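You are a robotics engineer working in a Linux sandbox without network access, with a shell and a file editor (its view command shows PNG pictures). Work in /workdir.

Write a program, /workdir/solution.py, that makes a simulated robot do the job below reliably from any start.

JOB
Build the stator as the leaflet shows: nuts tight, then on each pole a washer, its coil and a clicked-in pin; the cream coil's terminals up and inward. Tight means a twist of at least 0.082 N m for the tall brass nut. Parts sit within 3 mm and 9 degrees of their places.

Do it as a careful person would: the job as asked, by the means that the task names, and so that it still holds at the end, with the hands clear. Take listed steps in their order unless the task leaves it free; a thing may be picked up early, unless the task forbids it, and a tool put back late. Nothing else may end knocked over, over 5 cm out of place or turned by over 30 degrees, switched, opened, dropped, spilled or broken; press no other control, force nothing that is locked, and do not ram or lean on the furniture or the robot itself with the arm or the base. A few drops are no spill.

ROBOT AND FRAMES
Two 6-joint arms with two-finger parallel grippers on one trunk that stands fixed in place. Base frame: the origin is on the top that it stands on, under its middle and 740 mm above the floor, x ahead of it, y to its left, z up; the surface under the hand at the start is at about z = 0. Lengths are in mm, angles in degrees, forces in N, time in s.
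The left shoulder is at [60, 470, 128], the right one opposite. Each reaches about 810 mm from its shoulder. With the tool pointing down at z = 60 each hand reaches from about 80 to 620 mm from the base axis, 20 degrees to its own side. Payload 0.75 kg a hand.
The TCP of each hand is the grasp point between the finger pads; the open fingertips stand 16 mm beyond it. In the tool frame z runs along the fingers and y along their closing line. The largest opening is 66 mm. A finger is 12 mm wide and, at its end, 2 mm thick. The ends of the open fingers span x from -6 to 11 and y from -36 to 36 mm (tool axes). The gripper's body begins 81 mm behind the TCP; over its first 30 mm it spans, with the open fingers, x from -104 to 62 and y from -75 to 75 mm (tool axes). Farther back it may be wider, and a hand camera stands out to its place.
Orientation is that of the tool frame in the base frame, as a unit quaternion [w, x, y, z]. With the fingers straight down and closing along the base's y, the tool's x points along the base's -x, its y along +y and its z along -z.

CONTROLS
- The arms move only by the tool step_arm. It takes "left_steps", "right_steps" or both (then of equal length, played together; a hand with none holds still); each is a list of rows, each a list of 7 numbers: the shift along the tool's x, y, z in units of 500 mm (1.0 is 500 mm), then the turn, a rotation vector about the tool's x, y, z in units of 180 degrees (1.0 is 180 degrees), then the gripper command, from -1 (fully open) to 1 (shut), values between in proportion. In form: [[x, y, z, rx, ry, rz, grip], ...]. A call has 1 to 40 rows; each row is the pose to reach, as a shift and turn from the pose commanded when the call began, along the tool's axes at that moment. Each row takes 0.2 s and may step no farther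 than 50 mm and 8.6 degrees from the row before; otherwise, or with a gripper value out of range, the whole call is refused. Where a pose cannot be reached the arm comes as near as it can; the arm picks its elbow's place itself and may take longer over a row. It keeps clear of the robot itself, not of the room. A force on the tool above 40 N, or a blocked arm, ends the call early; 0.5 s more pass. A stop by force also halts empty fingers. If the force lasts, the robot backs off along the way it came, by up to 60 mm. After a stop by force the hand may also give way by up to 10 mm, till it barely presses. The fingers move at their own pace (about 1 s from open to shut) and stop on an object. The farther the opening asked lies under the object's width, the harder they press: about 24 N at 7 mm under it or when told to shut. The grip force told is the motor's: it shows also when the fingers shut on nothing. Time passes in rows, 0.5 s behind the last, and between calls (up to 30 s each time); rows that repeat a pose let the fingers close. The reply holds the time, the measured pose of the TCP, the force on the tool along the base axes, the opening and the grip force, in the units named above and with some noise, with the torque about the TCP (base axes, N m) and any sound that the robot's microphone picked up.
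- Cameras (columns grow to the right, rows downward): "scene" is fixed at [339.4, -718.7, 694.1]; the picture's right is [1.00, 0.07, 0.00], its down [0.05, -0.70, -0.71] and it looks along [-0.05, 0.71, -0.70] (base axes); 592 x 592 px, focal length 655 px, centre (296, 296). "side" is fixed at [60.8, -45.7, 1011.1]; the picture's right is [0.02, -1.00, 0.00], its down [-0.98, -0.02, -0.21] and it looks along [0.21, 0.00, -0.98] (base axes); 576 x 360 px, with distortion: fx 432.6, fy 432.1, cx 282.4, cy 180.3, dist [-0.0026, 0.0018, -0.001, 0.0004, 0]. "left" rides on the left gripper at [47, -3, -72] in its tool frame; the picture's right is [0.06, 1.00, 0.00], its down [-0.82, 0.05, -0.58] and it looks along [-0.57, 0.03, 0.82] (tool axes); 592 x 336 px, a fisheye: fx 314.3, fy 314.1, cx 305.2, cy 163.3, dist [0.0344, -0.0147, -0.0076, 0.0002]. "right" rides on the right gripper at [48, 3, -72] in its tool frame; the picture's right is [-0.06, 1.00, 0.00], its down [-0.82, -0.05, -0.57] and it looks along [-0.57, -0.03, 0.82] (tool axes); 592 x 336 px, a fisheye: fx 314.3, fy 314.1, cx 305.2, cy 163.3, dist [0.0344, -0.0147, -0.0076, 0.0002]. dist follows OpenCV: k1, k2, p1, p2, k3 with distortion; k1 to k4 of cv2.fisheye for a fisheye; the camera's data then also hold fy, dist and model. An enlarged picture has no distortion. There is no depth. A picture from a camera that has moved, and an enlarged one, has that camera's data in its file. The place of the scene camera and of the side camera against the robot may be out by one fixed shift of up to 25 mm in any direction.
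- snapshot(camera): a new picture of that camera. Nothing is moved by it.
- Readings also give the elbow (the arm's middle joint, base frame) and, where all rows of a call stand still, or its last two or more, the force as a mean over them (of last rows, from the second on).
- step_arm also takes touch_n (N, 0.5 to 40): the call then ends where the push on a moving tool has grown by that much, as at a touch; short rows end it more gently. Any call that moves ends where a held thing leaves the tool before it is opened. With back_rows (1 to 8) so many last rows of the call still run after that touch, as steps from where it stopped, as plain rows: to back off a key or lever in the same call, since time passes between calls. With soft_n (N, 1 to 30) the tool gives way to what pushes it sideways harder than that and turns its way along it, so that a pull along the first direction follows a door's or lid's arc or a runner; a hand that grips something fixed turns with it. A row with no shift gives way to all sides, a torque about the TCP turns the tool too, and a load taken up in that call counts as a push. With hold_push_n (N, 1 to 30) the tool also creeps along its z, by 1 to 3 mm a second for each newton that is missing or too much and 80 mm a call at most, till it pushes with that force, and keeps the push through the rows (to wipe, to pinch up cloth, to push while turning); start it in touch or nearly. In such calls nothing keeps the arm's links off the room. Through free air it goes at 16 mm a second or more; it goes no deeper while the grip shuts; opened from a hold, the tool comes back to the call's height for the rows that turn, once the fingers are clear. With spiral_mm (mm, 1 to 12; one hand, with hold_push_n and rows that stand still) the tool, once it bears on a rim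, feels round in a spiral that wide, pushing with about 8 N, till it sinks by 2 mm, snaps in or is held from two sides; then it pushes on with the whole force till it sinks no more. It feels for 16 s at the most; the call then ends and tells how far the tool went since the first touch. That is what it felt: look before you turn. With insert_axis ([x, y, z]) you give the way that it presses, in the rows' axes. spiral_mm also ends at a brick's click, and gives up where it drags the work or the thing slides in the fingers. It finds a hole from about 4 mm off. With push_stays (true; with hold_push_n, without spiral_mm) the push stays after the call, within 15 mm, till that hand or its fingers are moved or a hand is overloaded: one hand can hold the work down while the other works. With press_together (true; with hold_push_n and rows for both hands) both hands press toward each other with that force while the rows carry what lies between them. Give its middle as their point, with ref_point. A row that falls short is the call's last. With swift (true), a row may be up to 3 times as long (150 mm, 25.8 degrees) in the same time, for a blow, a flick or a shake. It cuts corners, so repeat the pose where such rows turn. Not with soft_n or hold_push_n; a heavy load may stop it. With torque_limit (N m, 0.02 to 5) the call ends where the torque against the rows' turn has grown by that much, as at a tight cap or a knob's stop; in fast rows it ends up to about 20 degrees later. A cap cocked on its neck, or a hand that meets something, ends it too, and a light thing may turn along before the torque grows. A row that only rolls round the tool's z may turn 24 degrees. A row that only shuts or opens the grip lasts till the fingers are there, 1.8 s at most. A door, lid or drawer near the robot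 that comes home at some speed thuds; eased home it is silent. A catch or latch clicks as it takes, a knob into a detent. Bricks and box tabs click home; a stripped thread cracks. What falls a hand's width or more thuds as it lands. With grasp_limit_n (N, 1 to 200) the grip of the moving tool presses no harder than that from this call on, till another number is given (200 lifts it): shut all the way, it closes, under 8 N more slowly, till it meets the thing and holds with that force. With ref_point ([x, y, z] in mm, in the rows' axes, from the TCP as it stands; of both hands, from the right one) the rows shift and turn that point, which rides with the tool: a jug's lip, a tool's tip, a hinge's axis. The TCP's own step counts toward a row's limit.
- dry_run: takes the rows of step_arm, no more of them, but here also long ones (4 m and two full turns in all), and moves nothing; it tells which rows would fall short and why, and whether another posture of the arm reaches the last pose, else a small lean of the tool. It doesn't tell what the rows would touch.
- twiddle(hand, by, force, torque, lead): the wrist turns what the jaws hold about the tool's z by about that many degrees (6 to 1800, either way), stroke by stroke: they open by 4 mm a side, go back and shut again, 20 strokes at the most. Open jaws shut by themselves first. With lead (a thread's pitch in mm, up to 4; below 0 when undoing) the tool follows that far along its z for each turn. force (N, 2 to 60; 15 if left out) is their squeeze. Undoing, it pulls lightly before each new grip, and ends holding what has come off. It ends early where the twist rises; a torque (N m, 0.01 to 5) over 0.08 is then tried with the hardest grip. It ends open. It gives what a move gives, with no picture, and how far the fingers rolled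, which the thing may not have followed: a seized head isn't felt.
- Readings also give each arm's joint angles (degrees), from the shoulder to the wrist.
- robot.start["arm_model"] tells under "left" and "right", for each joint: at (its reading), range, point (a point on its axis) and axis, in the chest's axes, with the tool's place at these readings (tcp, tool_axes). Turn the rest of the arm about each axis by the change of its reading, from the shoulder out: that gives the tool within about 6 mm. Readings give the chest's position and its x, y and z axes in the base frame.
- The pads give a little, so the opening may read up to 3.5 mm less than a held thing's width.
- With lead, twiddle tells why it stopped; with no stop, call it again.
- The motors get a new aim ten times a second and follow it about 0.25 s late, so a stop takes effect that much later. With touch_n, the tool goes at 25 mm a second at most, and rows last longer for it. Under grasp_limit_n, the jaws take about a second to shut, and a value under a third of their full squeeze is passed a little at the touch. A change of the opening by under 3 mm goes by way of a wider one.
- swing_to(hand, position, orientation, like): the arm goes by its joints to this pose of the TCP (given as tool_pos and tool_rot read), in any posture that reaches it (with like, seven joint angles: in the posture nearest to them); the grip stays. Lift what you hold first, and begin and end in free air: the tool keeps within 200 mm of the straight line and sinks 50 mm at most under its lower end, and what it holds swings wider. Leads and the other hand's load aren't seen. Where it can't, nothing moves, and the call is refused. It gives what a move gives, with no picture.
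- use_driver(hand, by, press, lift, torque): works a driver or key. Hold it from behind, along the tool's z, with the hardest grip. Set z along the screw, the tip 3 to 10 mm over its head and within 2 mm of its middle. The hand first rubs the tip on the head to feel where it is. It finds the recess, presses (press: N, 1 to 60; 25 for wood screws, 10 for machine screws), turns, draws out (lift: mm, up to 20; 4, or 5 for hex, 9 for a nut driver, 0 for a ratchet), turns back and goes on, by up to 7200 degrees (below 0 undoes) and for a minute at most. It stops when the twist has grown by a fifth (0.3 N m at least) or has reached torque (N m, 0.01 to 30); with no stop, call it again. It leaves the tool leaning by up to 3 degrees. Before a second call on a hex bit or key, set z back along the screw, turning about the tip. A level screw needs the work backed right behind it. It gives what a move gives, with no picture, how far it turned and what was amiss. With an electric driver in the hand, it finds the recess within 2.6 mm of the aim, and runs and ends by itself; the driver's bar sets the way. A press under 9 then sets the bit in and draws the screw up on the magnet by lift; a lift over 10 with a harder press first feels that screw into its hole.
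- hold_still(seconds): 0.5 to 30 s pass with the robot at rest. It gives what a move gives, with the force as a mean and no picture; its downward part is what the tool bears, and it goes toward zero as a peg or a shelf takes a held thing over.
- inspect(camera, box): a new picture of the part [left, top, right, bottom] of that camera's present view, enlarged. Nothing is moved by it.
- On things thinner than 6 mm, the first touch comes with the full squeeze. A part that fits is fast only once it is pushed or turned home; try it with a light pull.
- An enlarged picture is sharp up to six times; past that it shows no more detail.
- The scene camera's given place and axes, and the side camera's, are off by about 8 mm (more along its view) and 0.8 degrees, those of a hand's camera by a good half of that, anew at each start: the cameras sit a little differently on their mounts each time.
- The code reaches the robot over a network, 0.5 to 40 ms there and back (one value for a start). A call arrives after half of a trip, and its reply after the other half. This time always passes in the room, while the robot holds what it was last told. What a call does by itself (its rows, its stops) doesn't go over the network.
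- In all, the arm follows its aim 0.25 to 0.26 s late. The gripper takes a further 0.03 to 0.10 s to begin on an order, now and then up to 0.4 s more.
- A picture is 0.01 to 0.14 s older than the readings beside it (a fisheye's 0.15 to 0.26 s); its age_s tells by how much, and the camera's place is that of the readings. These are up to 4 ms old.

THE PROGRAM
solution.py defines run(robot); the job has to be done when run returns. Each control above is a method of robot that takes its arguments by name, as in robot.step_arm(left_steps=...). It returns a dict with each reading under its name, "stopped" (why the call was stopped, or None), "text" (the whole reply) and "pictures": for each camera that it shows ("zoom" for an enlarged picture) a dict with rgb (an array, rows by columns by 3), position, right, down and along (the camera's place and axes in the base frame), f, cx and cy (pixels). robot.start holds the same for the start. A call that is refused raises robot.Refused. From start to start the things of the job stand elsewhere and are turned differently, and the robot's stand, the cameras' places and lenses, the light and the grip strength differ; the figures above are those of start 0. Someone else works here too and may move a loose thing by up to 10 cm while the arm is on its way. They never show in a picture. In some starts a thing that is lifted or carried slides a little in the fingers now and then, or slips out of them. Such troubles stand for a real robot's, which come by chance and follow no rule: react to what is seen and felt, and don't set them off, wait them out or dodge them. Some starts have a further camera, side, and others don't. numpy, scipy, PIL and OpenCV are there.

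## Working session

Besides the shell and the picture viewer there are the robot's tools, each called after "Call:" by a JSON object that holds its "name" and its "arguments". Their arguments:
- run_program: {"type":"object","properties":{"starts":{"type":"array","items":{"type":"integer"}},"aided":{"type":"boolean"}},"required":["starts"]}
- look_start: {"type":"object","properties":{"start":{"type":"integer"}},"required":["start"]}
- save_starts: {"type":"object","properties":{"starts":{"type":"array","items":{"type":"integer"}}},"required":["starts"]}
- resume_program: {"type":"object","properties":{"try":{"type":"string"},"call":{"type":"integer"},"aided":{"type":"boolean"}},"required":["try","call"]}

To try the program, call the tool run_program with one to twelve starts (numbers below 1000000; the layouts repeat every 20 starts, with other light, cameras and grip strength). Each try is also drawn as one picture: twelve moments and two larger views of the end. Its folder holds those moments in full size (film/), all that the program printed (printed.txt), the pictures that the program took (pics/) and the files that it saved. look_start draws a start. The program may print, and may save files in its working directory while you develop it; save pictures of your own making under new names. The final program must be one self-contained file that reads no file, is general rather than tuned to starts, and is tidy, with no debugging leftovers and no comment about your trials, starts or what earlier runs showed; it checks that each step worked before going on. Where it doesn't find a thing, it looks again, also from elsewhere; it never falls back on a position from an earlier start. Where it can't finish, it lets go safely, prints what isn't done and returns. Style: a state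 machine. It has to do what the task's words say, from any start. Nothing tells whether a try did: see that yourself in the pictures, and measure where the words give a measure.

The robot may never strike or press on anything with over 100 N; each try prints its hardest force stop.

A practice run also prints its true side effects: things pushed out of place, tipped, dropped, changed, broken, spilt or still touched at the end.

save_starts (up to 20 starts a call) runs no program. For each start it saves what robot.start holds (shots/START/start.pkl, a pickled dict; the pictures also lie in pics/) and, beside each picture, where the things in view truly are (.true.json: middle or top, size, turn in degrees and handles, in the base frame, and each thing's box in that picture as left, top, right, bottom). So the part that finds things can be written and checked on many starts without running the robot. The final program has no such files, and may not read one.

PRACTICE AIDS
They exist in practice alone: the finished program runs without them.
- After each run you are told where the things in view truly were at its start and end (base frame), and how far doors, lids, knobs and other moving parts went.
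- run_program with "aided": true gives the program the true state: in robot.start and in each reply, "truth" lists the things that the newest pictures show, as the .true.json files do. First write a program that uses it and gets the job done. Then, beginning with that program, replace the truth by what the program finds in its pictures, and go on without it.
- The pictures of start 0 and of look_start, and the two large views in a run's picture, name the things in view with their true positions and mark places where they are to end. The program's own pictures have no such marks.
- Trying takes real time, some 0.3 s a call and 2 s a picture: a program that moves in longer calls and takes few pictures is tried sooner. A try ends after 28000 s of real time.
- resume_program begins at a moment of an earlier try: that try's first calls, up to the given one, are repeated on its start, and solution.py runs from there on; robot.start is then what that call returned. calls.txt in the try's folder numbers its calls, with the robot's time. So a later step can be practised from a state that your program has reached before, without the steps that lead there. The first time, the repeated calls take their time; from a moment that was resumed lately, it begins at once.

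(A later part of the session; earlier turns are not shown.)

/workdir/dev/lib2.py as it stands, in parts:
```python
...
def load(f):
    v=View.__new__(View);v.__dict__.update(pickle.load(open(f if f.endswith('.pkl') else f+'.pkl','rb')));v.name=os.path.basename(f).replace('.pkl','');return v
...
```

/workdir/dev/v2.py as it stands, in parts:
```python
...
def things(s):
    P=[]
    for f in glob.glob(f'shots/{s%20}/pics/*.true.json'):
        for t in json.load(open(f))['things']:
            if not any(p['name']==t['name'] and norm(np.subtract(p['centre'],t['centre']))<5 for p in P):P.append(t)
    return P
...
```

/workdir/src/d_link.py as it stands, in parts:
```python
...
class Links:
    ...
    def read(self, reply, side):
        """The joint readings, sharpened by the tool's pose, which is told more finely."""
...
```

```bash
cd /workdir; for f in harness.py common.py lib2.py exp_s.py exp_core2.py exp_nut.py exp_nut2.py exp_nut3.py; do echo "#### $f"; cat dev/$f; done
```

```text
#### harness.py
import pickle,time,os,glob
np.set_printoptions(precision=2, suppress=True, linewidth=200)
class Spy:
    """dev only: counts calls, logs replies"""
    def __init__(s,robot,n=0): s.r=robot;s.start=robot.start;s.Refused=robot.Refused;s.n=n;s.last=robot.start;s.truth=robot.start.get('truth');s.calls=[]
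    def __getattr__(s,name):
        if name.startswith('__'): raise AttributeError(name)
        f=getattr(s.r,name)
        def g(**k):
            s.n+=1
            r=f(**k)
            if 'time' in r: s.last=r
            if r.get('truth'): s.truth=r['truth']
            s.calls.append((s.n,name,{a:b for a,b in k.items()},{a:b for a,b in r.items() if a not in('pictures',)}))
            return r
        return g
NV=[0]
def keep(view,name,**k):
    NV[0]+=1
    d=dict(view.__dict__,slopes={},maps={},**k);pickle.dump(d,open('%s.pkl'%name,'wb'))
def show(arm,tag,goal=None):
    print(tag,'t%.1f'%arm.robot.last['time'],'#%d'%arm.robot.n,gap(goal,arm.pose()) if goal is not None else arm.pose()[:3,3],'F',arm.force,'w',arm.width,'g',arm.robot.last[arm.side+'_grasp_force'],arm.stopped or '')
def park(arm,blocks=()):
    travel(arm,arm.solve(shift(280,arm.links.shoulder[1],270)@turn(y=180))[0],list(blocks))
def calibrate(robot,arms):
    cal=Calibration(arms,(320,-20));shape=fixture_shape()
    wall=[Block(shift(420,0,0)@turn(y=25)@shift(50,0,170),(50,400,170)),Block(shift(300,0,30),(400,400,45))]+TRUNK
    for a in arms: park(a,wall[1:]*0)
    for a in arms:
        seen=[]
        for k in range(5):
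            q=viewpoints(a,cal.fixture()[:3,3]+[0,0,30],340 if not cal.sightings else 250 if not seen else 220,wall)
            if not seen: i=(a.pose(q)[:,2,2]+np.abs(q[:,5]+90)/300).argmin()
            else:
                far=np.min([norm((q-p)[:,3:]*[1.5,1.5,0.6]) for p in seen],0);i=(far-8*effort(a,q)).argmax()
            travel(a,q[i],wall);t0=time.process_time();ok,view=cal.sight(a,shape);seen.append(q[i]);keep(view,'cal_%s%d'%(a.side[0],k))
            ok or print('cal failed',a.side,k)
        park(a,wall)
    print(cal.values[24:])
    return cal
import json
TK={'five-pole core':(CORE,90,0),'red pole washer':(WASHER,0,0),'cream source coil':(CREAM,0,0),'copper lighting coil':(COPPER,0,0),'green charging coil':(GREEN,0,0),'black pickup':(PICKUP,-90,0),'tall brass nut':(NUT,0,0),'yellow locking pin':(PIN,0,0)}
def start_no(): return int(os.getcwd().split('start')[-1].split('_')[0])
def truth_parts(robot):
    T=[t for c in robot.calls for t in c[3].get('truth') or []]+list(robot.start.get('truth') or [])
    for f in glob.glob('/workdir/shots/%d/pics/*.true.json'%(start_no()%20)): T+=json.load(open(f))['things']
    P=[]
    for t in T:
        if t['name'] in TK:
            k,dy,_=TK[t['name']]
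            if not any(p.kind is k and norm(p.pose[:2,3]-t['centre'][:2])<9 for p in P): P.append(Part(k,shift(*t['centre'][:2],k.height)@turn(z=t['yaw']+dy)))
    return P
def told(robot,name,near=None):
    T=[t for t in robot.truth or [] if name in t['name']]
    if near is not None and T: T=[min(T,key=lambda t:norm(np.array(t['centre'])-near))]
    return [(t['centre'],t['yaw'],t['tilt'],t['foot_top_z']) for t in T]
def overlay(view,name,items,txt=''):
    im=view.rgb[:,:,::-1].copy();back=inv(view.pose)
    for sh,T,*bl in items:
        o=Outline(view,sh,back@T,[(a,back@b) for a,b in (bl[0] if bl else ())],most=500)
        if len(o.rows)<1: continue
        m,c=o.nearest_edges(2)
        for p,ok in zip(o.pixels,(np.abs(m)<1.2)&(c>0.2)): cv2.circle(im,tuple((p*8).astype(int)),7,(0,255,0) if ok else (0,0,255),-1,cv2.LINE_AA,3)
    cv2.putText(im,txt,(4,40),0,0.7,(0,255,255),2);cv2.imwrite(name+'.png',im);keep(view,name)
class Pick(pickle.Pickler):
    def persistent_id(s,o):
        if isinstance(o,Spy): return 'robot'
        if isinstance(o,Kind): return o.name
        if isinstance(o,type) and globals().get(o.__name__) is o and o.__module__==Spy.__module__: return 'class '+o.__name__
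def checkpoint(robot,name,state):
    def strip(o): return o
    with open(name+'.ck','wb') as f: Pick(f).dump((robot.n,state))
    print('CHECKPOINT',name,'call',robot.n)
def restore(robot,path):
    class U(pickle.Unpickler):
        def persistent_load(s,k): return robot if k=='robot' else globals()[k[6:]] if k.startswith('class ') else [x for x,_,_ in TK.values() if x.name==k][0]
    robot.n,state=U(open(path,'rb')).load();return state
#### common.py
LEAF=lambda F:Block(shift(F[0,3]+140,0,0)@turn(y=25)@shift(50,0,170),(50,200,170))
def world(F,parts,skip=None): return TRUNK+[b.moved(F) for b in FIXTURE_BLOCKS]+[b for p in parts if p is not skip for b in p.blocks()]+[LEAF(F)]
def choose(A,part,seats,tilt=0,pref=lambda T:0):
    best=None
    for tw in part.kind.twins:
        for g,t,w in zip(part.kind.grips,part.kind.tilts,part.kind.widths):
            if t!=tilt or (part.pose@tw@g)[2,2]>-.5: continue
            for s in seats:
                q,ok=reachable(A,np.array([part.pose@tw@g,shift(z=45)@part.pose@tw@g,s@g,shift(z=30)@s@g]),5)
                c=np.abs(q[:,5]).max()+pref(s@g)
                if ok.all() and (best is None or c<best[0]): best=(c,tw,g,w,s)
    part.pose=part.pose@best[1];return best[2:]
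def pick(robot,A,part,G,w,blocks,slack=(.8,.8,.8,1.5,1.5,1.5),tag='p'):
    K=part.kind;A.opening=w+12
    travel(A,A.solve(shift(z=45-min(20,(part.pose@G@shift(z=15))[2,3]))@part.pose@G)[0],blocks)
    c=carry(part.pose,K.corners);v=A.look(np.vstack([c+d for d in lattice((-4,4),(-4,4),[0])]));fit=locate(v,K.shape,[part.pose],spread((2,2,1),(1,1,3)))
    overlay(v,tag+'0',[(K.shape,fit.pose)]);print(K.name,'%.2f'%fit.quality,gap(part.pose,fit.pose));part.pose=fit.pose
    T=part.pose@G;A.line(T,8);n=robot.n;ok=A.settle(T,slack=slack,axes=T[:3,:3]);show(A,'settled %d %d'%(ok,robot.n-n),T)
    A.relax();A.fingers(0);show(A,'shut',T);held=inv(A.pose())@part.pose
    A.line(shift(z=35)@T,6);return held
def both(robot,A,part,held,F,base,others,target,tag):
    K=part.kind;P=A.pose()@held
    v=A.look(np.vstack([carry(P,K.corners*1.2),target+lattice((-22,22),(-22,22),[0])]));fit=locate(v,K.shape,[P],spread((1,.5,1),(1.5,4,1.5),inv(held)@shift(*PAD)))
    bl=[(K.shape,fit.pose)]+others
    f2=locate(v,base,[F],spread(0.7,0.3,inv(F)@shift(*target)),blockers=bl)
    overlay(v,tag,[(K.shape,fit.pose),(base,f2.pose,bl)]);print('held %.2f'%fit.quality,gap(P,fit.pose),'base %.2f'%f2.quality,f2.count,carry(f2.pose@inv(F),target)-target,gap(F,f2.pose)[3:])
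    return inv(A.pose())@fit.pose,f2.pose if f2.quality>.6 else F
def extra(r): return [l for l in r['text'].split('\n') if not l.startswith(('left_','right_','chest','time','truth','right joints','left joints'))]
#### lib2.py
import itertools,copy,pickle,glob,os,sys,time
for f in sorted(glob.glob('/workdir/src/[a-z]_*.py')): exec(open(f).read())
sys.path.insert(0,'/workdir/dev')
from mont import mont
np.set_printoptions(precision=2,suppress=True,linewidth=200)
def load(f):
    v=View.__new__(View);v.__dict__.update(pickle.load(open(f if f.endswith('.pkl') else f+'.pkl','rb')));v.name=os.path.basename(f).replace('.pkl','');return v
def draw(v,items,txt='',im=None,most=700):
    im=v.rgb[:,:,::-1].copy() if im is None else im;back=inv(v.pose)
    for it in items:
        o=Outline(v,it[0],back@it[1],[(a,back@b) for a,b in (it[2] if len(it)>2 else ())],most=most)
        if len(o.rows)<1: continue
        m,c=o.nearest_edges(2)
        for p,ok in zip(o.pixels,(np.abs(m)<1.2)&(c>0.2)): cv2.circle(im,tuple((p*8).astype(int)),6,(0,255,0) if ok else (0,0,255),-1,cv2.LINE_AA,3)
    cv2.putText(im,txt,(4,22),0,0.7,(0,255,255),2)
    return im
def bundle(mk,P,views,world,free,reaches=(7,6,5,4,3,3,2,2),own=(.5,.5,.35,.2,.2,.3),blockers=(),zfree=1e-3,starts=None):
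    """shared world pose, small own moves"""
    P=dict(P);n=len(free);d=np.zeros((len(views),6)) if starts is None else np.array([gap(world,s) for s in starts])
    for reach in reaches:
        sh=mk(P);D=[]
        for nm in free:
            for e in (1e-6,-1e-6,1e-8):
                Q=dict(P);Q[nm]+=e;sq=mk(Q,False).samples
                if len(sq)==len(sh.samples): break
            dd=(sq[:,:3]-sh.samples[:,:3])/e;dd[np.abs(dd).max(1)>200]=0;D.append(dd)
        D=np.stack(D,-1);sh.samples=np.c_[sh.samples,np.arange(len(sh.samples))]
        N=n+6+6*len(views);Js=[];ms=[];cs=[]
        for i,v in enumerate(views):
            b=inv(v.pose);o=Outline(v,sh,b@world@nudge(d[i]),[(s,b@p) for s,p in blockers],most=1500);m,c=o.nearest_edges(reach)
            sl=np.einsum('ni,nij->nj',o.normals,o.change);J=np.zeros((len(m),N))
            J[:,:n]=np.einsum('ni,nij->nj',sl[:,:3],D[o.rows[:,14].astype(int)]);J[:,n:n+6]=sl;J[:,n+6+6*i:n+12+6*i]=sl
            Js.append(J);ms.append(m);cs.append(c)
        J=np.vstack(Js);m=np.concatenate(ms);c=np.concatenate(cs);x=np.zeros(N)
        S=np.r_[np.full(n,2.),[.1,.1,zfree,1e4,1e4,.1],np.tile(8/np.array(own)**2,len(views))];x0=np.r_[np.zeros(n+6),-d.ravel()]
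        for _ in range(4):
            w=c/(1+((m-J@x)/(0.4*reach))**2)**2
            H=J.T*w@J+np.diag(S);x=np.linalg.solve(H,J.T@(w*m)+S*x0)
        for j,nm in enumerate(free):P[nm]+=x[j]
        world=world@nudge(x[n:n+6]);d+=x[n+6:].reshape(-1,6)
    sd=np.sqrt(np.diag(np.linalg.inv(H))[:n])
    print(' '.join('%s=%.2f(%.2f)'%(k,P[k],s) for k,s in zip(free,sd)),'rms %.2f'%np.sqrt((w*m*m).sum()/w.sum()),'in %.2f'%(np.abs(m-J@x)<1.2).mean(),'at',world[:3,3],'own',d.std(0))
    return P,world,[world@nudge(k) for k in d]
#### exp_s.py
def run(robot):
    robot=Spy(robot)
    arms=[Arm(robot,s) for s in ('right','left')];cal=calibrate(robot,arms);F=cal.fixture();checkpoint(robot,'cal',(arms,cal))
    wall=[Block(shift(400,0,0)@turn(y=25)@shift(50,0,170),(50,900,170)),Block(shift(300,0,30),(400,900,45))]+TRUNK
    n=0
    for A,ys in zip(arms,((-340,-130),(290,80))):
        for k,y in enumerate(ys):
            for x in (120,310,500)[::1-2*k]:
                T=np.array([x,F[1,3]+y,0]);q=viewpoints(A,T,350,wall,29)
                if not len(q): print('none',T);continue
                ray=unit((A.pose(q)@A.mount)[:,:3,3]-T);lean=np.arccos(ray[:,2])/RAD;i=(np.maximum(lean,15)/6+effort(A,q)).argmin()
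                travel(A,q[i],wall);v=A.look(carry(A.pose()@A.mount,400*A.lens.rays(A.lens.centre+lattice((-145,145),(-165,125)))));keep(v,'s%02d'%n,F=F);n+=1
                if n in(6,12): print('%.0f'%lean[i],end=' ')
        park(A,wall)
    print(robot.last['time'])
#### exp_core2.py
def run(robot):
    robot=Spy(robot)
    arms,cal,parts,held,blocks=restore(robot,'/workdir/runs/010_start0/held.ck');F=cal.fixture();A=arms[1];arms[0].balance=PAD
    core=[p for p in parts if p.kind is CORE][0];fx=fixture_shape()
    A.weight,A.balance=5.2,held[:3,3]
    seat=F@shift(z=48)
    load=carry(held,CORE.corners)
    travel(A,A.solve(shift(z=50)@seat@inv(held))[0],blocks,load,True)
    T=shift(z=27)@seat@inv(held);A.line(T,5);show(A,'above',T)
    v=A.look(carry(A.pose()@held,CORE.corners));fit=locate(v,CORE.shape,[A.pose()@held],spread(1.5,(1,5,1.5),inv(held)@shift(*PAD)))
    f2=locate(v,fx,[F],spread(0.5,0.3),blockers=[(CORE.shape,fit.pose)])
    overlay(v,'a1',[(CORE.shape,fit.pose),(fx,f2.pose,[(CORE.shape,fit.pose)])]);print('held',fit.quality,gap(A.pose()@held,fit.pose),f2.quality,f2.count,gap(F,f2.pose));held=inv(A.pose())@fit.pose
    if f2.quality>.6: F=f2.pose
    seat=F@shift(z=48);P=held[:3,3]
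    def st(tag): print(tag,'#%d'%robot.n,gap(seat,A.pose()@held),A.force,A.width)
    n=robot.n;print(A.settle(shift(z=24)@seat@inv(held),P,(.4,.4,1.5,.7,.7,.8)),robot.n-n);st('settled')
    for k in range(12):
        d=gap(seat,A.pose()@held)[2]
        A.inch(shift(z=d-3)@seat@inv(held),P,(.4,.4,1,.7,.7,.8));st('inch')
    print(told(robot,'core'))
    A.weight=0;A.relax();A.fingers(30);st('open');A.line(shift(z=45)@A.pose(),8)
    v=A.look(carry(seat,CORE.corners));fit=locate(v,CORE.shape,[seat],spread((1,1,3),1));f2=locate(v,fx,[F],spread(0.5,0.3),blockers=[(CORE.shape,fit.pose)])
    overlay(v,'a2',[(CORE.shape,fit.pose),(fx,f2.pose,[(CORE.shape,fit.pose)])]);print(fit.quality,f2.quality,gap(f2.pose,fit.pose),gap(F,f2.pose),told(robot,'core'))
    core.pose=fit.pose
    checkpoint(robot,'core',(arms,cal,parts,blocks))
#### exp_nut.py
LEAF=lambda F:Block(shift(F[0,3]+140,0,0)@turn(y=25)@shift(50,0,170),(50,200,170))
def world(F,parts,skip=None): return TRUNK+[b.moved(F) for b in FIXTURE_BLOCKS]+[b for p in parts if p is not skip for b in p.blocks()]+[LEAF(F)]
def choose(A,part,seats,tilt=0,pref=lambda T:0):
    best=None
    for tw in part.kind.twins:
        for g,t,w in zip(part.kind.grips,part.kind.tilts,part.kind.widths):
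            if t!=tilt or (part.pose@tw@g)[2,2]>-.5: continue
            for s in seats:
                q,ok=reachable(A,np.array([part.pose@tw@g,shift(z=45)@part.pose@tw@g,s@g,shift(z=30)@s@g]),5)
                c=np.abs(q[:,5]).max()+pref(s@g)
                if ok.all() and (best is None or c<best[0]): best=(c,tw,g,w,s)
    part.pose=part.pose@best[1];return best[2:]
def pick(robot,A,part,G,w,blocks,slack=(.8,.8,.8,1.5,1.5,1.5),tag='p'):
    K=part.kind;A.opening=w+12
    travel(A,A.solve(shift(z=45-min(20,(part.pose@G@shift(z=15))[2,3]))@part.pose@G)[0],blocks)
    c=carry(part.pose,K.corners);v=A.look(np.vstack([c+d for d in lattice((-4,4),(-4,4),[0])]));fit=locate(v,K.shape,[part.pose],spread((2,2,1),(1,1,3)))
    overlay(v,tag+'0',[(K.shape,fit.pose)]);print(K.name,'%.2f'%fit.quality,gap(part.pose,fit.pose));part.pose=fit.pose
    T=part.pose@G;A.line(T,8);n=robot.n;ok=A.settle(T,slack=slack,axes=T[:3,:3]);show(A,'settled %d %d'%(ok,robot.n-n),T)
    A.relax();A.fingers(0);show(A,'shut',T);held=inv(A.pose())@part.pose
    A.line(shift(z=35)@T,6);return held
def both(robot,A,part,held,F,base,others,target,tag):
    K=part.kind;P=A.pose()@held
    v=A.look(np.vstack([carry(P,K.corners*1.2),target+lattice((-22,22),(-22,22),[0])]));fit=locate(v,K.shape,[P],spread((1,.5,1),(1.5,4,1.5),inv(held)@shift(*PAD)))
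    bl=[(K.shape,fit.pose)]+others
    f2=locate(v,base,[F],spread(0.7,0.3,inv(F)@shift(*target)),blockers=bl)
    overlay(v,tag,[(K.shape,fit.pose),(base,f2.pose,bl)]);print('held %.2f'%fit.quality,gap(P,fit.pose),'base %.2f'%f2.quality,f2.count,carry(f2.pose@inv(F),target)-target,gap(F,f2.pose)[3:])
    return inv(A.pose())@fit.pose,f2.pose if f2.quality>.6 else F
def run(robot):
    robot=Spy(robot)
    arms,cal,parts,blocks=restore(robot,'/workdir/runs/011_start0/core.ck');A=arms[0];L=arms[1]
    for a in arms: a.leads=np.array([-FRICTION,FRICTION])
    F=cal.fixture()@shift(z=0.8);core=[p for p in parts if p.kind is CORE][0]
    base=fixture_shape().add(CORE.shape,inv(F)@core.pose)
    for k,i in enumerate((0,1,2)):
        q,cams=viewpoints(L,F[:3,3]+[0,0,40],[190],world(F,parts),(45,));i=np.argmax(cams[:,:3,3]@[[1,1,0],[-1,0,0],[-.3,1,-1]][k])
        travel(L,q[i],world(F,parts));v=L.look(F[:3,3]+lattice((-70,70),(-70,70),[30]));overlay(v,'f%d'%k,[(base,F)])
    park(L,world(F,parts))
    nut=[p for p in parts if p.kind is NUT][1]
    stud=lambda F:F@turn(z=-72)@shift(STUD_RADIUS,0,60)
    G,w,seat=choose(A,nut,[stud(F)@turn(z=a) for a in range(0,360,30)]);rel=inv(F)@seat
    held=pick(robot,A,nut,G,w,world(F,parts,nut),(.4,.8,.8,1,1,2))
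    travel(A,A.solve(shift(z=30)@seat@inv(held))[0],world(F,parts,nut),carry(held,NUT.corners))
    A.line(shift(z=17)@seat@inv(held),5)
    held,F=both(robot,A,nut,held,F,base,[],seat[:3,3],'b0');seat=F@rel;P=held[:3,3];print('held',gap(inv(G),held),P)
    def st(tag): print(tag,'#%d'%robot.n,gap(seat,A.pose()@held),A.force,A.width)
    n=robot.n;print(A.settle(shift(z=11)@seat@inv(held),P,(.5,.5,1.3,1,1,5)),robot.n-n);st('settled')
    for d in (6,4,2):
        A.inch(shift(z=d)@seat@inv(held),P,(.5,.5,1,1,1,5),rows=3);st('inch')
    both(robot,A,nut,held,F,base,[],seat[:3,3],'b1');print(told(robot,'nut'))
    checkpoint(robot,'nut',(arms,cal,parts,F,base,held,seat))
#### exp_nut2.py
def run(robot):
    robot=Spy(robot)
    arms,cal,parts,F,base,held,seat=restore(robot,'/workdir/runs/013_start0/nut.ck');A=arms[0];S=A.links.sign
    def st(tag): print(tag,'#%d t%.0f'%(robot.n,robot.last['time']),gap(seat,A.pose()@held),'J6 %.1f'%(S*A.q[5]),A.force,A.width,A.moment[2],A.stopped or '')
    def hold(z):
        q=A.solve(shift(z=z)@seat@inv(held))[0];q[5]=A.q[5]
        A.inch(A.pose(q),np.array([0,0,11.6]),(1,1,1,2,2,9))
    total=0;z=5
    for k in range(12):
        a0=S*A.q[5];ok=A.roll(160-S*A.order[5],torque_limit=0.06);total+=S*A.q[5]-a0;st('turned %.0f'%total)
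        if not ok: print(extra(robot.last));break
        A.fingers(19);A.roll(-300);hold(5-total/360*.8);A.fingers(0)
    checkpoint(robot,'nut',(arms,cal,parts,F,base,held,seat))
    hold(0)
    for k in range(10):
        A.roll(1.5);A.note(robot.hold_still(seconds=1));st('tight %.1f'%(S*(A.order[5]-A.q[5])));
        if abs(A.moment[2])>0.3: break
    print(extra(robot.last))
    A.fingers(22);P=A.pose()@held;v=A.look(carry(P,NUT.corners*2));fit=locate(v,NUT.shape,[shift(z=z)@seat@turn(z=a) for a in (0,15,30,45) for z in (0,2)],spread((.5,.5,1.5),(1,1,8)))
    overlay(v,'t0',[(NUT.shape,fit.pose)]);print(fit.quality,gap(seat,fit.pose),told(robot,'nut',seat[:3,3]))
#### exp_nut3.py
def run(robot):
    robot=Spy(robot)
    arms,cal,parts,F,base,held,seat=restore(robot,'/workdir/runs/015_start0/nut.ck');A=arms[0];S=A.links.sign
    def st(tag): print(tag,'%.1f'%gap(seat,A.pose()@held)[2],'J6 %.1f'%(S*A.q[5]),A.width,A.moment[2],robot.last['right_grasp_force'],told(robot,'nut',seat[:3,3])[0][1],A.stopped or '',extra(robot.last) or '')
    A.relax();st('relax');print(A.force)
    for k in range(9):
        A.roll(4,2);st('t %.1f'%(S*(A.order[5]-A.q[5])))
    for k in range(9):
        A.roll(-3,2);st('b %.1f'%(S*(A.order[5]-A.q[5])))
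    for k in range(6):
        A.roll(8,2);st('t %.1f'%(S*(A.order[5]-A.q[5])))
    print(robot.last['text'])
```

```bash
cd /workdir; for f in exp_w.py exp_c.py exp_p.py exp_p2.py v1.py v2.py mont.py; do echo "#### $f"; cat dev/$f; done; ls runs; ls runs/023_start0; python3 -c "
import json,glob
f=sorted(glob.glob('shots/0/pics/*.true.json'))
print(f)
t=json.load(open(f[0]))
print(json.dumps(t)[:3500])"
```

```text
#### exp_w.py
def run(robot):
    robot=Spy(robot)
    arms,cal,parts,F,base,held,seat=restore(robot,'/workdir/runs/015_start0/nut.ck');A=arms[0];S=A.links.sign
    A.lose_step();A.fingers(22)
    def leads(tag):
        o=[]
        for s in (1,-1):
            A.follow([A.q+s*k*np.array([.5,-1,-.5,1,1,1]) for k in (1,2,3)],rest=False);o.append(A.order-A.rest_order(A.q))
        print(tag,(o[0]+o[1])/2,(o[0]-o[1])/2)
    A.line(shift(z=50)@A.pose(),8);leads('after stop');A.regain_step();leads('after swing')
    nut=[p for p in parts if p.kind is NUT][1];nut.pose=seat;core=[p for p in parts if p.kind is CORE][0];C=inv(F)@core.pose;print(gap(EYE,C))
    others=[(NUT.shape,seat)]
    for n,(ang,tilt,sgn) in enumerate(((-108,0,1),(180,0,1),(-36,0,1))):
        W=[p for p in parts if p.kind is WASHER][n];rel=C@turn(z=ang)@shift(POLE_ROOT+.8);seat=F@rel
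        G,w,seat=choose(A,W,[seat],tilt,lambda T:-500*sgn*T[:3,0]@seat[:3,0])
        held=pick(robot,A,W,G,w,world(F,parts,W),tag='p%d'%n)
        travel(A,A.solve(seat@shift(42,0,35)@inv(held))[0],world(F,parts,W),carry(held,WASHER.corners))
        A.line(seat@shift(42)@inv(held),8)
        held,F=both(robot,A,W,held,F,base,others,carry(seat,(25,0,0)),'b%d0'%n);seat=F@rel;P=held[:3,3];ax=seat[:3,:3];print('held',gap(inv(G),held))
        def st(tag): print(tag,'#%d'%robot.n,gap(seat,A.pose()@held),A.force,A.width)
        k=robot.n;print(A.settle(seat@shift(37)@inv(held),P,(1.5,.8,.45,1.5,2,2),ax),robot.n-k);st('settled')
        A.inch(seat@shift(30)@inv(held),P,(1.5,.8,.45,3,3,3),ax,rows=3);st('inch')
        if n==0: both(robot,A,W,held,F,base,others,carry(seat,(25,0,0)),'b%d1'%n)
        A.line(seat@shift(3)@inv(held),4);st('in')
        A.relax();A.fingers(42);A.line(shift(z=30)@A.pose(),8)
        v=A.look(carry(seat,WASHER.corners*1.3));fit=locate(v,WASHER.shape,[seat@shift(x,0,-1) for x in (2,6)],spread((2,1,.5),(2,6,4)),blockers=[(base,F)])
        overlay(v,'c%d'%n,[(WASHER.shape,fit.pose,[(base,F)])]);print('%.2f'%fit.quality,gap(seat,fit.pose),told(robot,'washer',seat[:3,3]));W.pose=fit.pose
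    checkpoint(robot,'w',(arms,cal,parts,F,base,C))
#### exp_c.py
def run(robot):
    robot=Spy(robot)
    arms,cal,parts,F,base,C=restore(robot,'/workdir/runs/017_start0/w.ck');A=arms[0]
    others=[(p.kind.shape,p.pose) for p in parts if p.pose[2,3]>40 and p.kind is not CORE]
    W=[p for p in parts if p.kind is WASHER][1];seat=F@C@turn(z=180)@shift(POLE_ROOT+.8)
    G=shift(5,0,2)@turn(z=180)@turn(y=180)@shift(*-PAD);A.opening=42
    T=seat@shift(7.7)@G;travel(A,A.solve(shift(z=30)@T)[0],world(F,parts,W));A.line(T,6);A.settle(T);A.fingers(0);show(A,'regrip',T)
    A.line(seat@G,2.5);show(A,'home',seat@G);A.relax();A.fingers(42);A.line(shift(z=30)@A.pose(),8)
    v=A.look(carry(seat,WASHER.corners*1.3));fit=locate(v,WASHER.shape,[seat@shift(x,0,-1) for x in (2,6)],spread((2,1,.5),(2,6,4)),blockers=[(base,F)])
    overlay(v,'cw',[(WASHER.shape,fit.pose,[(base,F)])]);print('%.2f'%fit.quality,gap(seat,fit.pose),told(robot,'washer',seat[:3,3]));W.pose=fit.pose
    for n,(K,i,ang) in enumerate(((CREAM,0,180),(COPPER,1,-108))):
        W=[p for p in parts if p.kind is K][i];rel=C@turn(z=ang)@shift(POLE_ROOT+WASHER_T+COIL_T/2);seat=F@rel
        G,w,seat=choose(A,W,[seat],0,lambda T:-500*T[:3,0]@seat[:3,0])
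        held=pick(robot,A,W,G,w,world(F,parts,W),tag='p%d'%n)
        travel(A,A.solve(seat@shift(41,0,35)@inv(held))[0],world(F,parts,W),carry(held,K.corners))
        A.line(seat@shift(41)@inv(held),8)
        held,F=both(robot,A,W,held,F,base,others,carry(seat,(15,0,0)),'b%d0'%n);seat=F@rel;P=carry(held,(-9,0,0));ax=seat[:3,:3];print('held',gap(inv(G),held))
        def st(tag): print(tag,'#%d'%robot.n,gap(seat,A.pose()@held),A.force,A.width)
        k=robot.n;print(A.settle(seat@shift(35.5)@inv(held),P,(1.5,.8,.45,1.5,2,2),ax),robot.n-k);st('settled')
        A.inch(seat@shift(27)@inv(held),P,(1.5,.8,.45,3,3,3),ax,rows=3);st('inch')
        A.line(seat@shift(-3)@inv(held),4);st('in')
        A.relax();A.fingers(44);A.line(shift(z=30)@A.pose(),8)
        v=A.look(carry(seat,K.corners*1.3));fit=locate(v,K.shape,[seat@shift(x,0,-1) for x in (0,3)],spread((2,1,.5),(2,3,3)),blockers=[(base,F)])
        overlay(v,'c%d'%n,[(K.shape,fit.pose,[(base,F)])]);print('%.2f'%fit.quality,gap(seat,fit.pose),told(robot,K.name.split()[0],seat[:3,3]));W.pose=fit.pose;others.append((K.shape,W.pose))
    W=[p for p in parts if p.kind is PIN][0];rel=C@turn(z=180)@shift(PIN_RADIUS,0,6);seat=F@rel
    G,w,seat=choose(A,W,[seat],0,lambda T:-500*T[:3,0]@seat[:3,0])
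    held=pick(robot,A,W,G,w,world(F,parts,W),tag='p2')
    travel(A,A.solve(seat@shift(0,0,35)@inv(held))[0],world(F,parts,W),carry(held,PIN.corners));A.line(seat@shift(0,0,18)@inv(held),8)
    held,F=both(robot,A,W,held,F,base,others,seat[:3,3],'b2');print('held',gap(inv(G),held))
    checkpoint(robot,'pin',(arms,cal,parts,F,base,C,held,rel,others))
#### exp_p.py
def run(robot):
    robot=Spy(robot)
    arms,cal,parts,F,base,C,held,rel,others=restore(robot,'/workdir/runs/018_start0/pin.ck');A=arms[0]
    A.line(shift(z=40)@A.pose(),8)
    [p for p in parts if p.kind is CREAM][0].pose=shift(227,-42,11)@turn(y=90)
    pins=[p for p in parts if p.kind is PIN];pins[0].pose=shift(258,-111,11.35);print([p.pose[:3,3] for p in pins])
    for n,(i,ang) in enumerate(((0,-108),(1,180))):
        W=pins[i];rel=C@turn(z=ang)@shift(PIN_RADIUS,0,6);seat=F@rel
        G,w,seat=choose(A,W,[seat],0,lambda T:-500*T[:3,0]@seat[:3,0])
        held=pick(robot,A,W,G,w,world(F,parts,W),tag='p%d'%n)
        travel(A,A.solve(seat@shift(0,0,40)@inv(held))[0],world(F,parts,W),carry(held,PIN.corners));A.line(seat@shift(0,0,17)@inv(held),8)
        held,F=both(robot,A,W,held,F,base,others,seat[:3,3],'b%d'%n);print('held',gap(inv(G),held));seat=F@rel
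        P=carry(held,(0,0,-PIN_SHANK));ax=seat[:3,:3]
        def st(tag): print(tag,'#%d'%robot.n,inv(seat)[:3]@np.r_[carry(A.pose(),P),1],gap(seat,A.pose()@held)[3:],A.force,A.width,extra(robot.last))
        k=robot.n;print(A.settle(seat@shift(z=13.5)@inv(held),P,(.35,.35,1.2,1.5,1.5,5),ax),robot.n-k);st('settled')
        checkpoint(robot,'pin%d'%n,(arms,cal,parts,F,base,C,held,rel,others))
        A.inch(seat@shift(z=7)@inv(held),P,(.35,.35,1.2,3,3,5),ax,rows=3);st('inch')
        both(robot,A,W,held,F,base,others,seat[:3,3],'d%d'%n)
        for f in (3,6,10,15,20,25):
            A.inch(seat@shift(z=max((inv(seat)@A.pose()@held)[2,3]-3,-1))@inv(held),P,(.5,.5,.5,3,3,5),ax,force=-f*UP,rows=2);st('push %d'%f)
        both(robot,A,W,held,F,base,others,seat[:3,3],'e%d'%n)
        A.relax();A.fingers(20);st('open');A.line(shift(z=30)@A.pose(),8)
        v=A.look(carry(seat,PIN.corners*2));fit=locate(v,PIN.shape,[seat@shift(z=x) for x in (0,3)],spread((1,1,2),(2,2,1)),blockers=[(base,F)])
        overlay(v,'c%d'%n,[(PIN.shape,fit.pose,[(base,F)])]);print('%.2f'%fit.quality,gap(seat,fit.pose),told(robot,'pin',seat[:3,3]));W.pose=fit.pose
#### exp_p2.py
def run(robot):
    robot=Spy(robot)
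    arms,cal,parts,F,base,C,held,rel,others=restore(robot,'/workdir/runs/021_start0/pin1.ck');A=arms[0]
    W=[p for p in parts if p.kind is PIN][1];seat=F@rel
    P=carry(held,(0,0,-PIN_SHANK));ax=seat[:3,:3]
    def st(tag): print(tag,'#%d t%.0f'%(robot.n,robot.last['time']),inv(seat)[:3]@np.r_[carry(A.pose(),P),1],gap(seat,A.pose()@held)[3:],A.force,A.width,extra(robot.last))
    for dx,dy in ((0,1.3),(1.3,0),(0,-1.8),(-1.8,0),(1.8,1.8)):
        A.settle(seat@shift(dx,dy,13.5)@inv(held),P,(.35,.35,1.2,1.5,1.5,5),ax);st('at')
        A.inch(seat@shift(dx,dy,7)@inv(held),P,(.35,.35,1.2,3,3,5),ax,rows=3);st('inch')
        if (inv(seat)@A.pose()@held)[2,3]>10:
            A.play([A.order]*3,hold_push_n=5,spiral_mm=3);st('spiral');A.lose_step()
            if 'snap' in A.text: break
        A.line(shift(z=15)@A.pose(),4);A.in_step or A.regain_step()
        held,F=both(robot,A,W,held,F,base,others,seat[:3,3],'b');seat=F@rel;P=carry(held,(0,0,-PIN_SHANK))
    else:
        A.settle(seat@shift(0,0,13.5)@inv(held),P,(.35,.35,1.2,1.5,1.5,5),ax);A.line(seat@shift(z=-3)@inv(held),3);st('in')
    A.relax();A.fingers(20);A.line(shift(z=30)@A.pose(),8)
    W=[p for p in parts if p.kind is PICKUP][0];rel=shift(DOWEL_RADIUS,0,PLATE_Z);seat=F@rel
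    PICKUP.grips=PICKUP.grips[:34]
    G,w,seat=choose(A,W,[seat],0,lambda T:-500*T[:3,0]@seat[:3,0])
    held=pick(robot,A,W,G,w,world(F,parts,W),tag='k')
    travel(A,A.solve(seat@shift(0,0,45)@inv(held))[0],world(F,parts,W),carry(held,PICKUP.corners));A.line(seat@shift(0,0,16)@inv(held),8)
    held,F=both(robot,A,W,held,F,base,others,seat[:3,3],'kb');print('held',gap(inv(G),held));seat=F@rel;P=held[:3,3];ax=seat[:3,:3]
    k=robot.n;print(A.settle(seat@shift(z=10.5)@inv(held),P,(.35,.35,1.2,1,1.5,1),ax),robot.n-k);st('settled')
    checkpoint(robot,'pickup',(arms,cal,parts,F,base,C,held,rel,others))
    A.inch(seat@shift(z=5)@inv(held),P,(.35,.35,1.2,3,3,1),ax,rows=3);st('inch')
    A.line(seat@shift(z=-1)@inv(held),3);st('in')
    both(robot,A,W,held,F,base,others,seat[:3,3],'kd')
#### v1.py
exec(open('/workdir/dev/lib2.py').read())
def ortho(V,z=0,res=1.0):
    xs=np.arange(720,-40,-res);ys=np.arange(560,-600,-res);P=np.stack(np.broadcast_arrays(xs[:,None],ys[None],z),-1).astype(float)
    best=np.zeros(P.shape[:2]);im=np.zeros(P.shape,np.uint8)
    for v in V:
        c=carry(inv(v.pose),P);px=v.project(c);sc=v.shows(px)*unit(v.pose[:3,3]-P)[...,2];m=sc>best;best[m]=sc[m]
        im[m]=cv2.remap(v.rgb,px.astype(np.float32),None,cv2.INTER_LINEAR)[m]
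    return im[:,:,::-1].copy()
if __name__=='__main__':
    mont([ortho([load(f) for f in sorted(glob.glob(f'runs/023_start{s}/s??.pkl'))]) for s in (1,2,3,5,6,7)],'/tmp/m.png',2,900)
#### v2.py
exec(open('/workdir/dev/lib2.py').read())
import json
def things(s):
    P=[]
    for f in glob.glob(f'shots/{s%20}/pics/*.true.json'):
        for t in json.load(open(f))['things']:
            if not any(p['name']==t['name'] and norm(np.subtract(p['centre'],t['centre']))<5 for p in P):P.append(t)
    return P
def hsv(v):
    im=cv2.GaussianBlur(v.rgb,(0,0),1).astype(np.float32);g=np.median(im[v.free],0)
    return cv2.cvtColor(im/g,cv2.COLOR_RGB2HSV)
if __name__=='__main__':
  R={};crops={}
  for s in (0,1,2,3,4,5,6,7,9):
    T=things(s)
    for f in sorted(glob.glob(f'runs/023_start{s}/s??.pkl')):
        v=load(f);H=hsv(v)
        for t in T:
            c=np.array(t['centre']);c[2]=t['foot_top_z'][1]-2;p=v.project(carry(inv(v.pose),c))
            if v.shows(p,30) and v.shows(p+lattice((-20,20),(-20,20))).all():
                x,y=p.astype(int);r=4 if 'coil' in t['name'] else 7;w=H[y-r:y+r+1,x-r:x+r+1].reshape(-1,3)
                w=w[w[:,1]>=np.percentile(w[:,1],70)] if 'pickup' not in t['name'] else w
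                w[:,0]=wrap(w[:,0]);R.setdefault(t['name'],[]).append(np.median(w,0))
                crops.setdefault(t['name'],[]).append(cv2.resize(cv2.getRectSubPix(v.rgb,(60,60),(float(x),float(y)))[:,:,::-1],(80,80)))
  for k,a in R.items(): print(k,len(a),*np.percentile(a,[2,20,50,80,98],axis=0).T)
  mont([c for k,a in crops.items() for c in (a[::max(1,len(a)//18)]*2)[:18]],'/tmp/m.png',18)
#### mont.py
import sys,cv2,numpy as np,os
def mont(files,out,cols=3,size=None,labels=True):
    ims=[]
    for f in files:
        im=cv2.imread(f) if isinstance(f,str) else f
        if im is None: continue
        if size: im=cv2.resize(im,(size,int(im.shape[0]*size/im.shape[1])),interpolation=cv2.INTER_AREA)
        if labels and isinstance(f,str): cv2.putText(im,os.path.basename(f)[:-4],(4,18),0,0.6,(0,255,255),2)
        ims.append(im)
    h=max(i.shape[0] for i in ims);w=max(i.shape[1] for i in ims)
    M=np.zeros((h*((len(ims)+cols-1)//cols),w*min(cols,len(ims)),3),np.uint8)
    for k,i in enumerate(ims): M[k//cols*h:k//cols*h+i.shape[0],k%cols*w:k%cols*w+i.shape[1]]=i
    cv2.imwrite(out,M)
if __name__=='__main__':
    mont(sys.argv[4:],sys.argv[1],int(sys.argv[2]),int(sys.argv[3]) or None)
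002_start0
003_start0
004_start0
005_start0
006_start0
006_start1
006_start10
006_start4
007_start0
007_start2
007_start3
007_start5
007_start6
007_start7
008_start0
008_start7
009_start0
010_start0
011_start0
012_start0
013_start0
014_start0
015_start0
016_start0
017_start0
018_start0
019_start0
020_start0
021_start0
022_start0
023_start0
023_start1
023_start2
023_start3
023_start4
023_start5
023_start6
023_start7
023_start8
023_start9
cal.ck
cal_l0.pkl
cal_l1.pkl
cal_l2.pkl
cal_l3.pkl
cal_l4.pkl
cal_r0.pkl
cal_r1.pkl
cal_r2.pkl
cal_r3.pkl
cal_r4.pkl
calls.txt
film
film.png
pics
printed.txt
s00.pkl
s01.pkl
s02.pkl
s03.pkl
s04.pkl
s05.pkl
s06.pkl
s07.pkl
s08.pkl
s09.pkl
s10.pkl
s11.pkl
solution.py
['shots/0/pics/000_left.true.json', 'shots/0/pics/000_right.true.json', 'shots/0/pics/000_scene.true.json', 'shots/0/pics/000_side.true.json']
{"time_s": 0.0, "things": [{"name": "five-pole core", "centre": [424.0, 154.0, 6.0], "size": [123.0, 117.0, 12.0], "yaw": -114.0, "tilt": 0, "foot_top_z": [0.0, 12.0], "box": [256, 66, 369, 169]}, {"name": "red pole washer", "centre": [288.0, -194.0, 19.0], "size": [2.0, 35.0, 27.0], "yaw": -86.0, "tilt": 0, "foot_top_z": [5.0, 32.0], "box": [1, -13, 34, 32]}, {"name": "cream source coil", "centre": [180.0, -41.0, 18.0], "size": [22.0, 37.0, 36.0], "yaw": -53.0, "tilt": 0, "foot_top_z": [0.0, 36.0], "box": [84, -146, 162, -79]}, {"name": "red pole washer", "centre": [290.0, -226.0, 19.0], "size": [2.0, 35.0, 27.0], "yaw": -86.0, "tilt": 0, "foot_top_z": [5.0, 32.0], "box": [-13, -6, 19, 38]}, {"name": "copper lighting coil", "centre": [218.0, 130.0, 15.0], "size": [19.0, 38.0, 30.0], "yaw": 35.0, "tilt": 0, "foot_top_z": [0.0, 30.0], "box": [280, -111, 333, -71]}, {"name": "red pole washer", "centre": [292.0, -258.0, 19.0], "size": [2.0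, 35.0, 27.0], "yaw": -86.0, "tilt": 0, "foot_top_z": [5.0, 32.0], "box": [-25, 0, 6, 44]}, {"name": "green charging coil", "centre": [245.0, 286.0, 15.0], "size": [19.0, 38.0, 30.0], "yaw": 74.0, "tilt": 0, "foot_top_z": [0.0, 30.0], "box": [440, -59, 497, -5]}, {"name": "red pole washer", "centre": [295.0, -290.0, 19.0], "size": [2.0, 35.0, 27.0], "yaw": -86.0, "tilt": 0, "foot_top_z": [5.0, 32.0], "box": [-35, 7, -7, 49]}, {"name": "green charging coil", "centre": [463.0, 28.0, 15.0], "size": [19.0, 38.0, 30.0], "yaw": 13.0, "tilt": 0, "foot_top_z": [0.0, 30.0], "box": [197, 129, 218, 158]}, {"name": "red pole washer", "centre": [297.0, -322.0, 19.0], "size": [2.0, 35.0, 27.0], "yaw": -86.0, "tilt": 0, "foot_top_z": [5.0, 32.0], "box": [-41, 13, -17, 52]}, {"name": "copper lighting coil", "centre": [211.0, 29.0, 15.0], "size": [19.0, 38.0, 30.0], "yaw": -79.0, "tilt": 0, "foot_top_z": [0.0, 30.0], "box": [161, -123, 217, -70]}, {"name": "black pickup", "centre": [78.0, -301.0, 14.0], "size": [38.0, 13.0, 27.0], "yaw": 126.0, "tilt": 0, "foot_top_z": [0.0, 27.0]}, {"name": "tall brass nut", "centre": [462.0, -31.0, 6.0], "size": [12.0, 14.0, 12.0], "yaw": 74.0, "tilt": 0, "foot_top_z": [0.0, 12.0]}, {"name": "tall brass nut", "centre": [395.0, -393.0, 6.0], "size": [12.0, 14.0, 12.0], "yaw": 136.0, "tilt": 0, "foot_top_z": [0.0, 12.0], "box": [-38, 89, -27, 102]}, {"name": "yellow locking pin", "centre": [259.0, -71.0, 11.0], "size": [12.0, 12.0, 22.0], "yaw": -61.0, "tilt": 0, "foot_top_z": [0.0, 22.0], "box": [87, -46, 109, -26]}, {"name": "yellow locking pin", "centre": [272.0, 55.0, 11.0], "size": [12.0, 12.0, 22.0], "yaw": 102.0, "tilt": 0, "foot_top_z": [0.0, 22.0], "box": [207, -44, 225, -28]}]}
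```

View /workdir/start0/pics/000_scene.png

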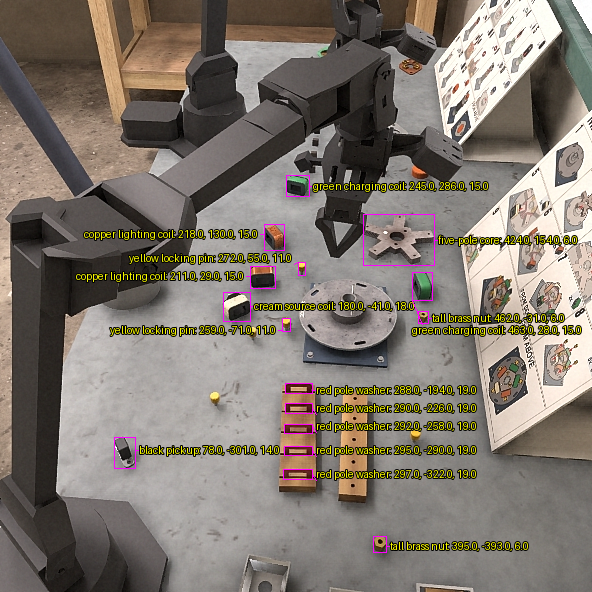

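```bash
cd /workdir; python3 dev/v1.py; python3 - <<'E'
exec(open('/workdir/dev/v2.py').read().split("if __name__")[0])
for s in range(20):
    T=things(s)
    print(s,' '.join('%s(%d,%d,%d%s)'%(t['name'].split()[0][:2]+t['name'].split()[-1][:2],t['centre'][0],t['centre'][1],t['yaw'],'' if not t['tilt'] else ' T%d'%t['tilt']) for t in T if 'washer' not in t['name']), 'W',[(int(t['centre'][0]),int(t['centre'][1]),int(t['yaw'])) for t in T if 'washer' in t['name']][::4])
E
```

```text
0 fico(424,154,-114) crco(180,-41,-53) coco(218,130,35) grco(245,286,74) grco(463,28,13) coco(211,29,-79) blpi(78,-301,126) tanu(462,-31,74) tanu(395,-393,136) yepi(259,-71,-61) yepi(272,55,102) W [(288, -194, -86), (297, -322, -86)]
1 fico(526,252,86) crco(225,111,-145) coco(344,147,92) grco(331,189,86) grco(122,294,-23) coco(451,-37,-171) blpi(241,-32,-165) tanu(316,75,-86) tanu(540,-325,84) yepi(446,-155,100) yepi(436,-106,110) W [(170, -124, -102), (144, -249, -102)]
2 fico(379,125,-96) crco(400,-99,-7) coco(382,273,167) grco(226,83,-13) grco(186,18,91) coco(266,150,-91) blpi(160,-174,-72) tanu(435,-214,124) tanu(317,-414,-93) yepi(94,-236,-107) yepi(193,-88,-163) W [(230, -245, -104), (199, -370, -104)]
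3 fico(289,210,-125) crco(218,-13,-4) coco(242,68,43) grco(164,-168,-85) grco(340,87,-70) coco(81,47,-154) blpi(594,-317,-54) tanu(258,-143,80) tanu(403,60,-35) yepi(554,-217,79) yepi(470,-383,-21) W [(289, -191, -98), (272, -318, -98)]
4 fico(421,267,5) crco(409,108,-121) coco(298,261,-171) grco(245,131,-136) grco(254,38,-157) coco(130,-54,53) blpi(476,-227,42) tanu(462,-378,-129) tanu(348,-368,-164) yepi(440,38,88) yepi(345,118,-88) W [(170, -142, -106), (135, -265, -106)]
5 fico(424,246,-9) crco(221,183,-100) coco(156,201,-44) grco(160,-6,-16) grco(60,270,41) coco(289,175,132) blpi(165,-81,124) tanu(499,80,-165) tanu(400,-290,42) yepi(449,-205,17) yepi(444,-126,-67) W [(242, 9, -87), (248, -119, -87)]
6 fico(306,221,-9) crco(116,161,-147) coco(195,53,-153) grco(139,277,88) grco(352,338,24) coco(272,338,-143) blpi(394,-343,-97) tanu(418,-188,50) tanu(298,128,-73) yepi(64,54,-77) yepi(108,-274,-97) W [(225, -122, -82), (243, -249, -82)]
7 fico(366,69,121) crco(394,-168,-18) coco(97,-19,-141) grco(191,41,13) grco(372,-239,-42) coco(207,-42,171) blpi(389,-446,145) tanu(139,-134,-164) tanu(434,-131,66) yepi(138,-4,-4) yepi(337,-416,36) W [(198, -235, -76), (229, -359, -76)]
8 fico(215,137,62) crco(464,-47,5) coco(186,-89,-130) grco(486,-105,18) grco(431,-288,-170) coco(250,7,46) blpi(173,-162,42) tanu(415,-382,-158) tanu(486,-152,-71) yepi(490,-388,49) yepi(250,-249,-7) W [(277, -325, -77), (306, -450, -77)]
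9 fico(442,247,2) crco(204,84,3) coco(124,69,-42) grco(337,206,-112) grco(459,132,-167) coco(481,6,104) blpi(465,55,-127) tanu(216,40,51) tanu(535,-211,-29) yepi(429,-232,168) yepi(272,-103,-29) W [(147, -7, -81), (167, -134, -81)]
10 fico(58,148,26) crco(396,1,139) coco(128,-34,79) grco(216,0,-10) grco(386,212,-22) coco(181,-91,-60) blpi(55,-231,170) tanu(193,-47,-70) tanu(431,-173,2) yepi(400,76,125 T90) yepi(425,93,-32) W [(196, -156, -113), (146, -274, -113)]
11 fico(292,253,-67) crco(202,-77,53) coco(294,124,91) grco(168,-146,-97) grco(146,0,-39) coco(221,96,4) blpi(407,-51,-18) tanu(93,-63,-50) tanu(101,-276,38) yepi(541,-371,-96) yepi(401,-356,-67) W [(175, -220, -74), (210, -343, -74)]
12 fico(431,292,-167) crco(431,184,49) coco(134,60,-58) grco(261,133,-78) grco(248,230,63) coco(236,46,-127) blpi(443,-137,149) tanu(274,-148,35) tanu(559,-245,-75) yepi(273,-316,76) yepi(446,64,-60) W [(192, -144, -92), (186, -272, -92)]
13 fico(348,294,52) crco(134,174,-138) coco(188,0,-72) grco(374,157,-133) grco(421,72,127) coco(268,167,-2) blpi(116,-134,178) tanu(435,-276,-12) tanu(450,-350,124) yepi(322,137,4) yepi(446,-1,-8) W [(246, -187, -101), (221, -313, -101)]
14 fico(301,172,-4) crco(170,-18,100) coco(408,-8,-141) grco(186,55,95) grco(45,180,-39) coco(428,-82,80) blpi(166,-194,24) tanu(444,108,179) tanu(440,-183,-63) yepi(433,-151,9) yepi(242,63,44) W [(246, -212, -87), (253, -339, -87)]
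15 fico(398,273,171) crco(67,-120,-142) coco(151,-2,-62) grco(137,-83,153) grco(162,241,2) coco(258,310,81) blpi(223,-91,-172) tanu(164,-210,-144) tanu(488,-355,-106) yepi(377,121,-44) yepi(217,103,-163) W [(241, -149, -95), (229, -277, -95)]
16 fico(410,202,107) crco(156,198,40) coco(420,-49,83) grco(121,-104,-19) grco(431,-138,84) coco(268,63,51) blpi(407,-246,137) tanu(185,-36,-110) tanu(399,-99,-143) yepi(426,37,-54) yepi(345,-209,121) W [(231, -265, -103), (202, -390, -103)]
17 fico(434,213,106) crco(299,110,-86) coco(445,77,-85) grco(212,213,-138) grco(224,-93,150) coco(439,0,165) blpi(429,-337,131) tanu(121,-279,-165) tanu(351,105,70) yepi(187,-140,87) yepi(252,71,34) W [(251, -231, -91), (249, -359, -91)]
18 fico(370,247,-83) crco(203,111,-171) coco(100,179,-179) grco(209,304,-162) grco(381,-124,19) coco(263,316,-58) blpi(428,-125,71) tanu(383,59,52) tanu(445,32,108) yepi(449,-76,4) yepi(251,119,64) W [(224, -198, -95), (213, -325, -95)]
19 fico(369,208,-46) crco(217,-65,-81) coco(166,-13,-35) grco(129,237,105) grco(276,62,56) coco(89,24,10) blpi(162,-201,-102) tanu(263,-24,82) tanu(501,-24,41) yepi(470,-34,18) yepi(167,-131,74) W [(279, -220, -81), (299, -346, -81)]
```

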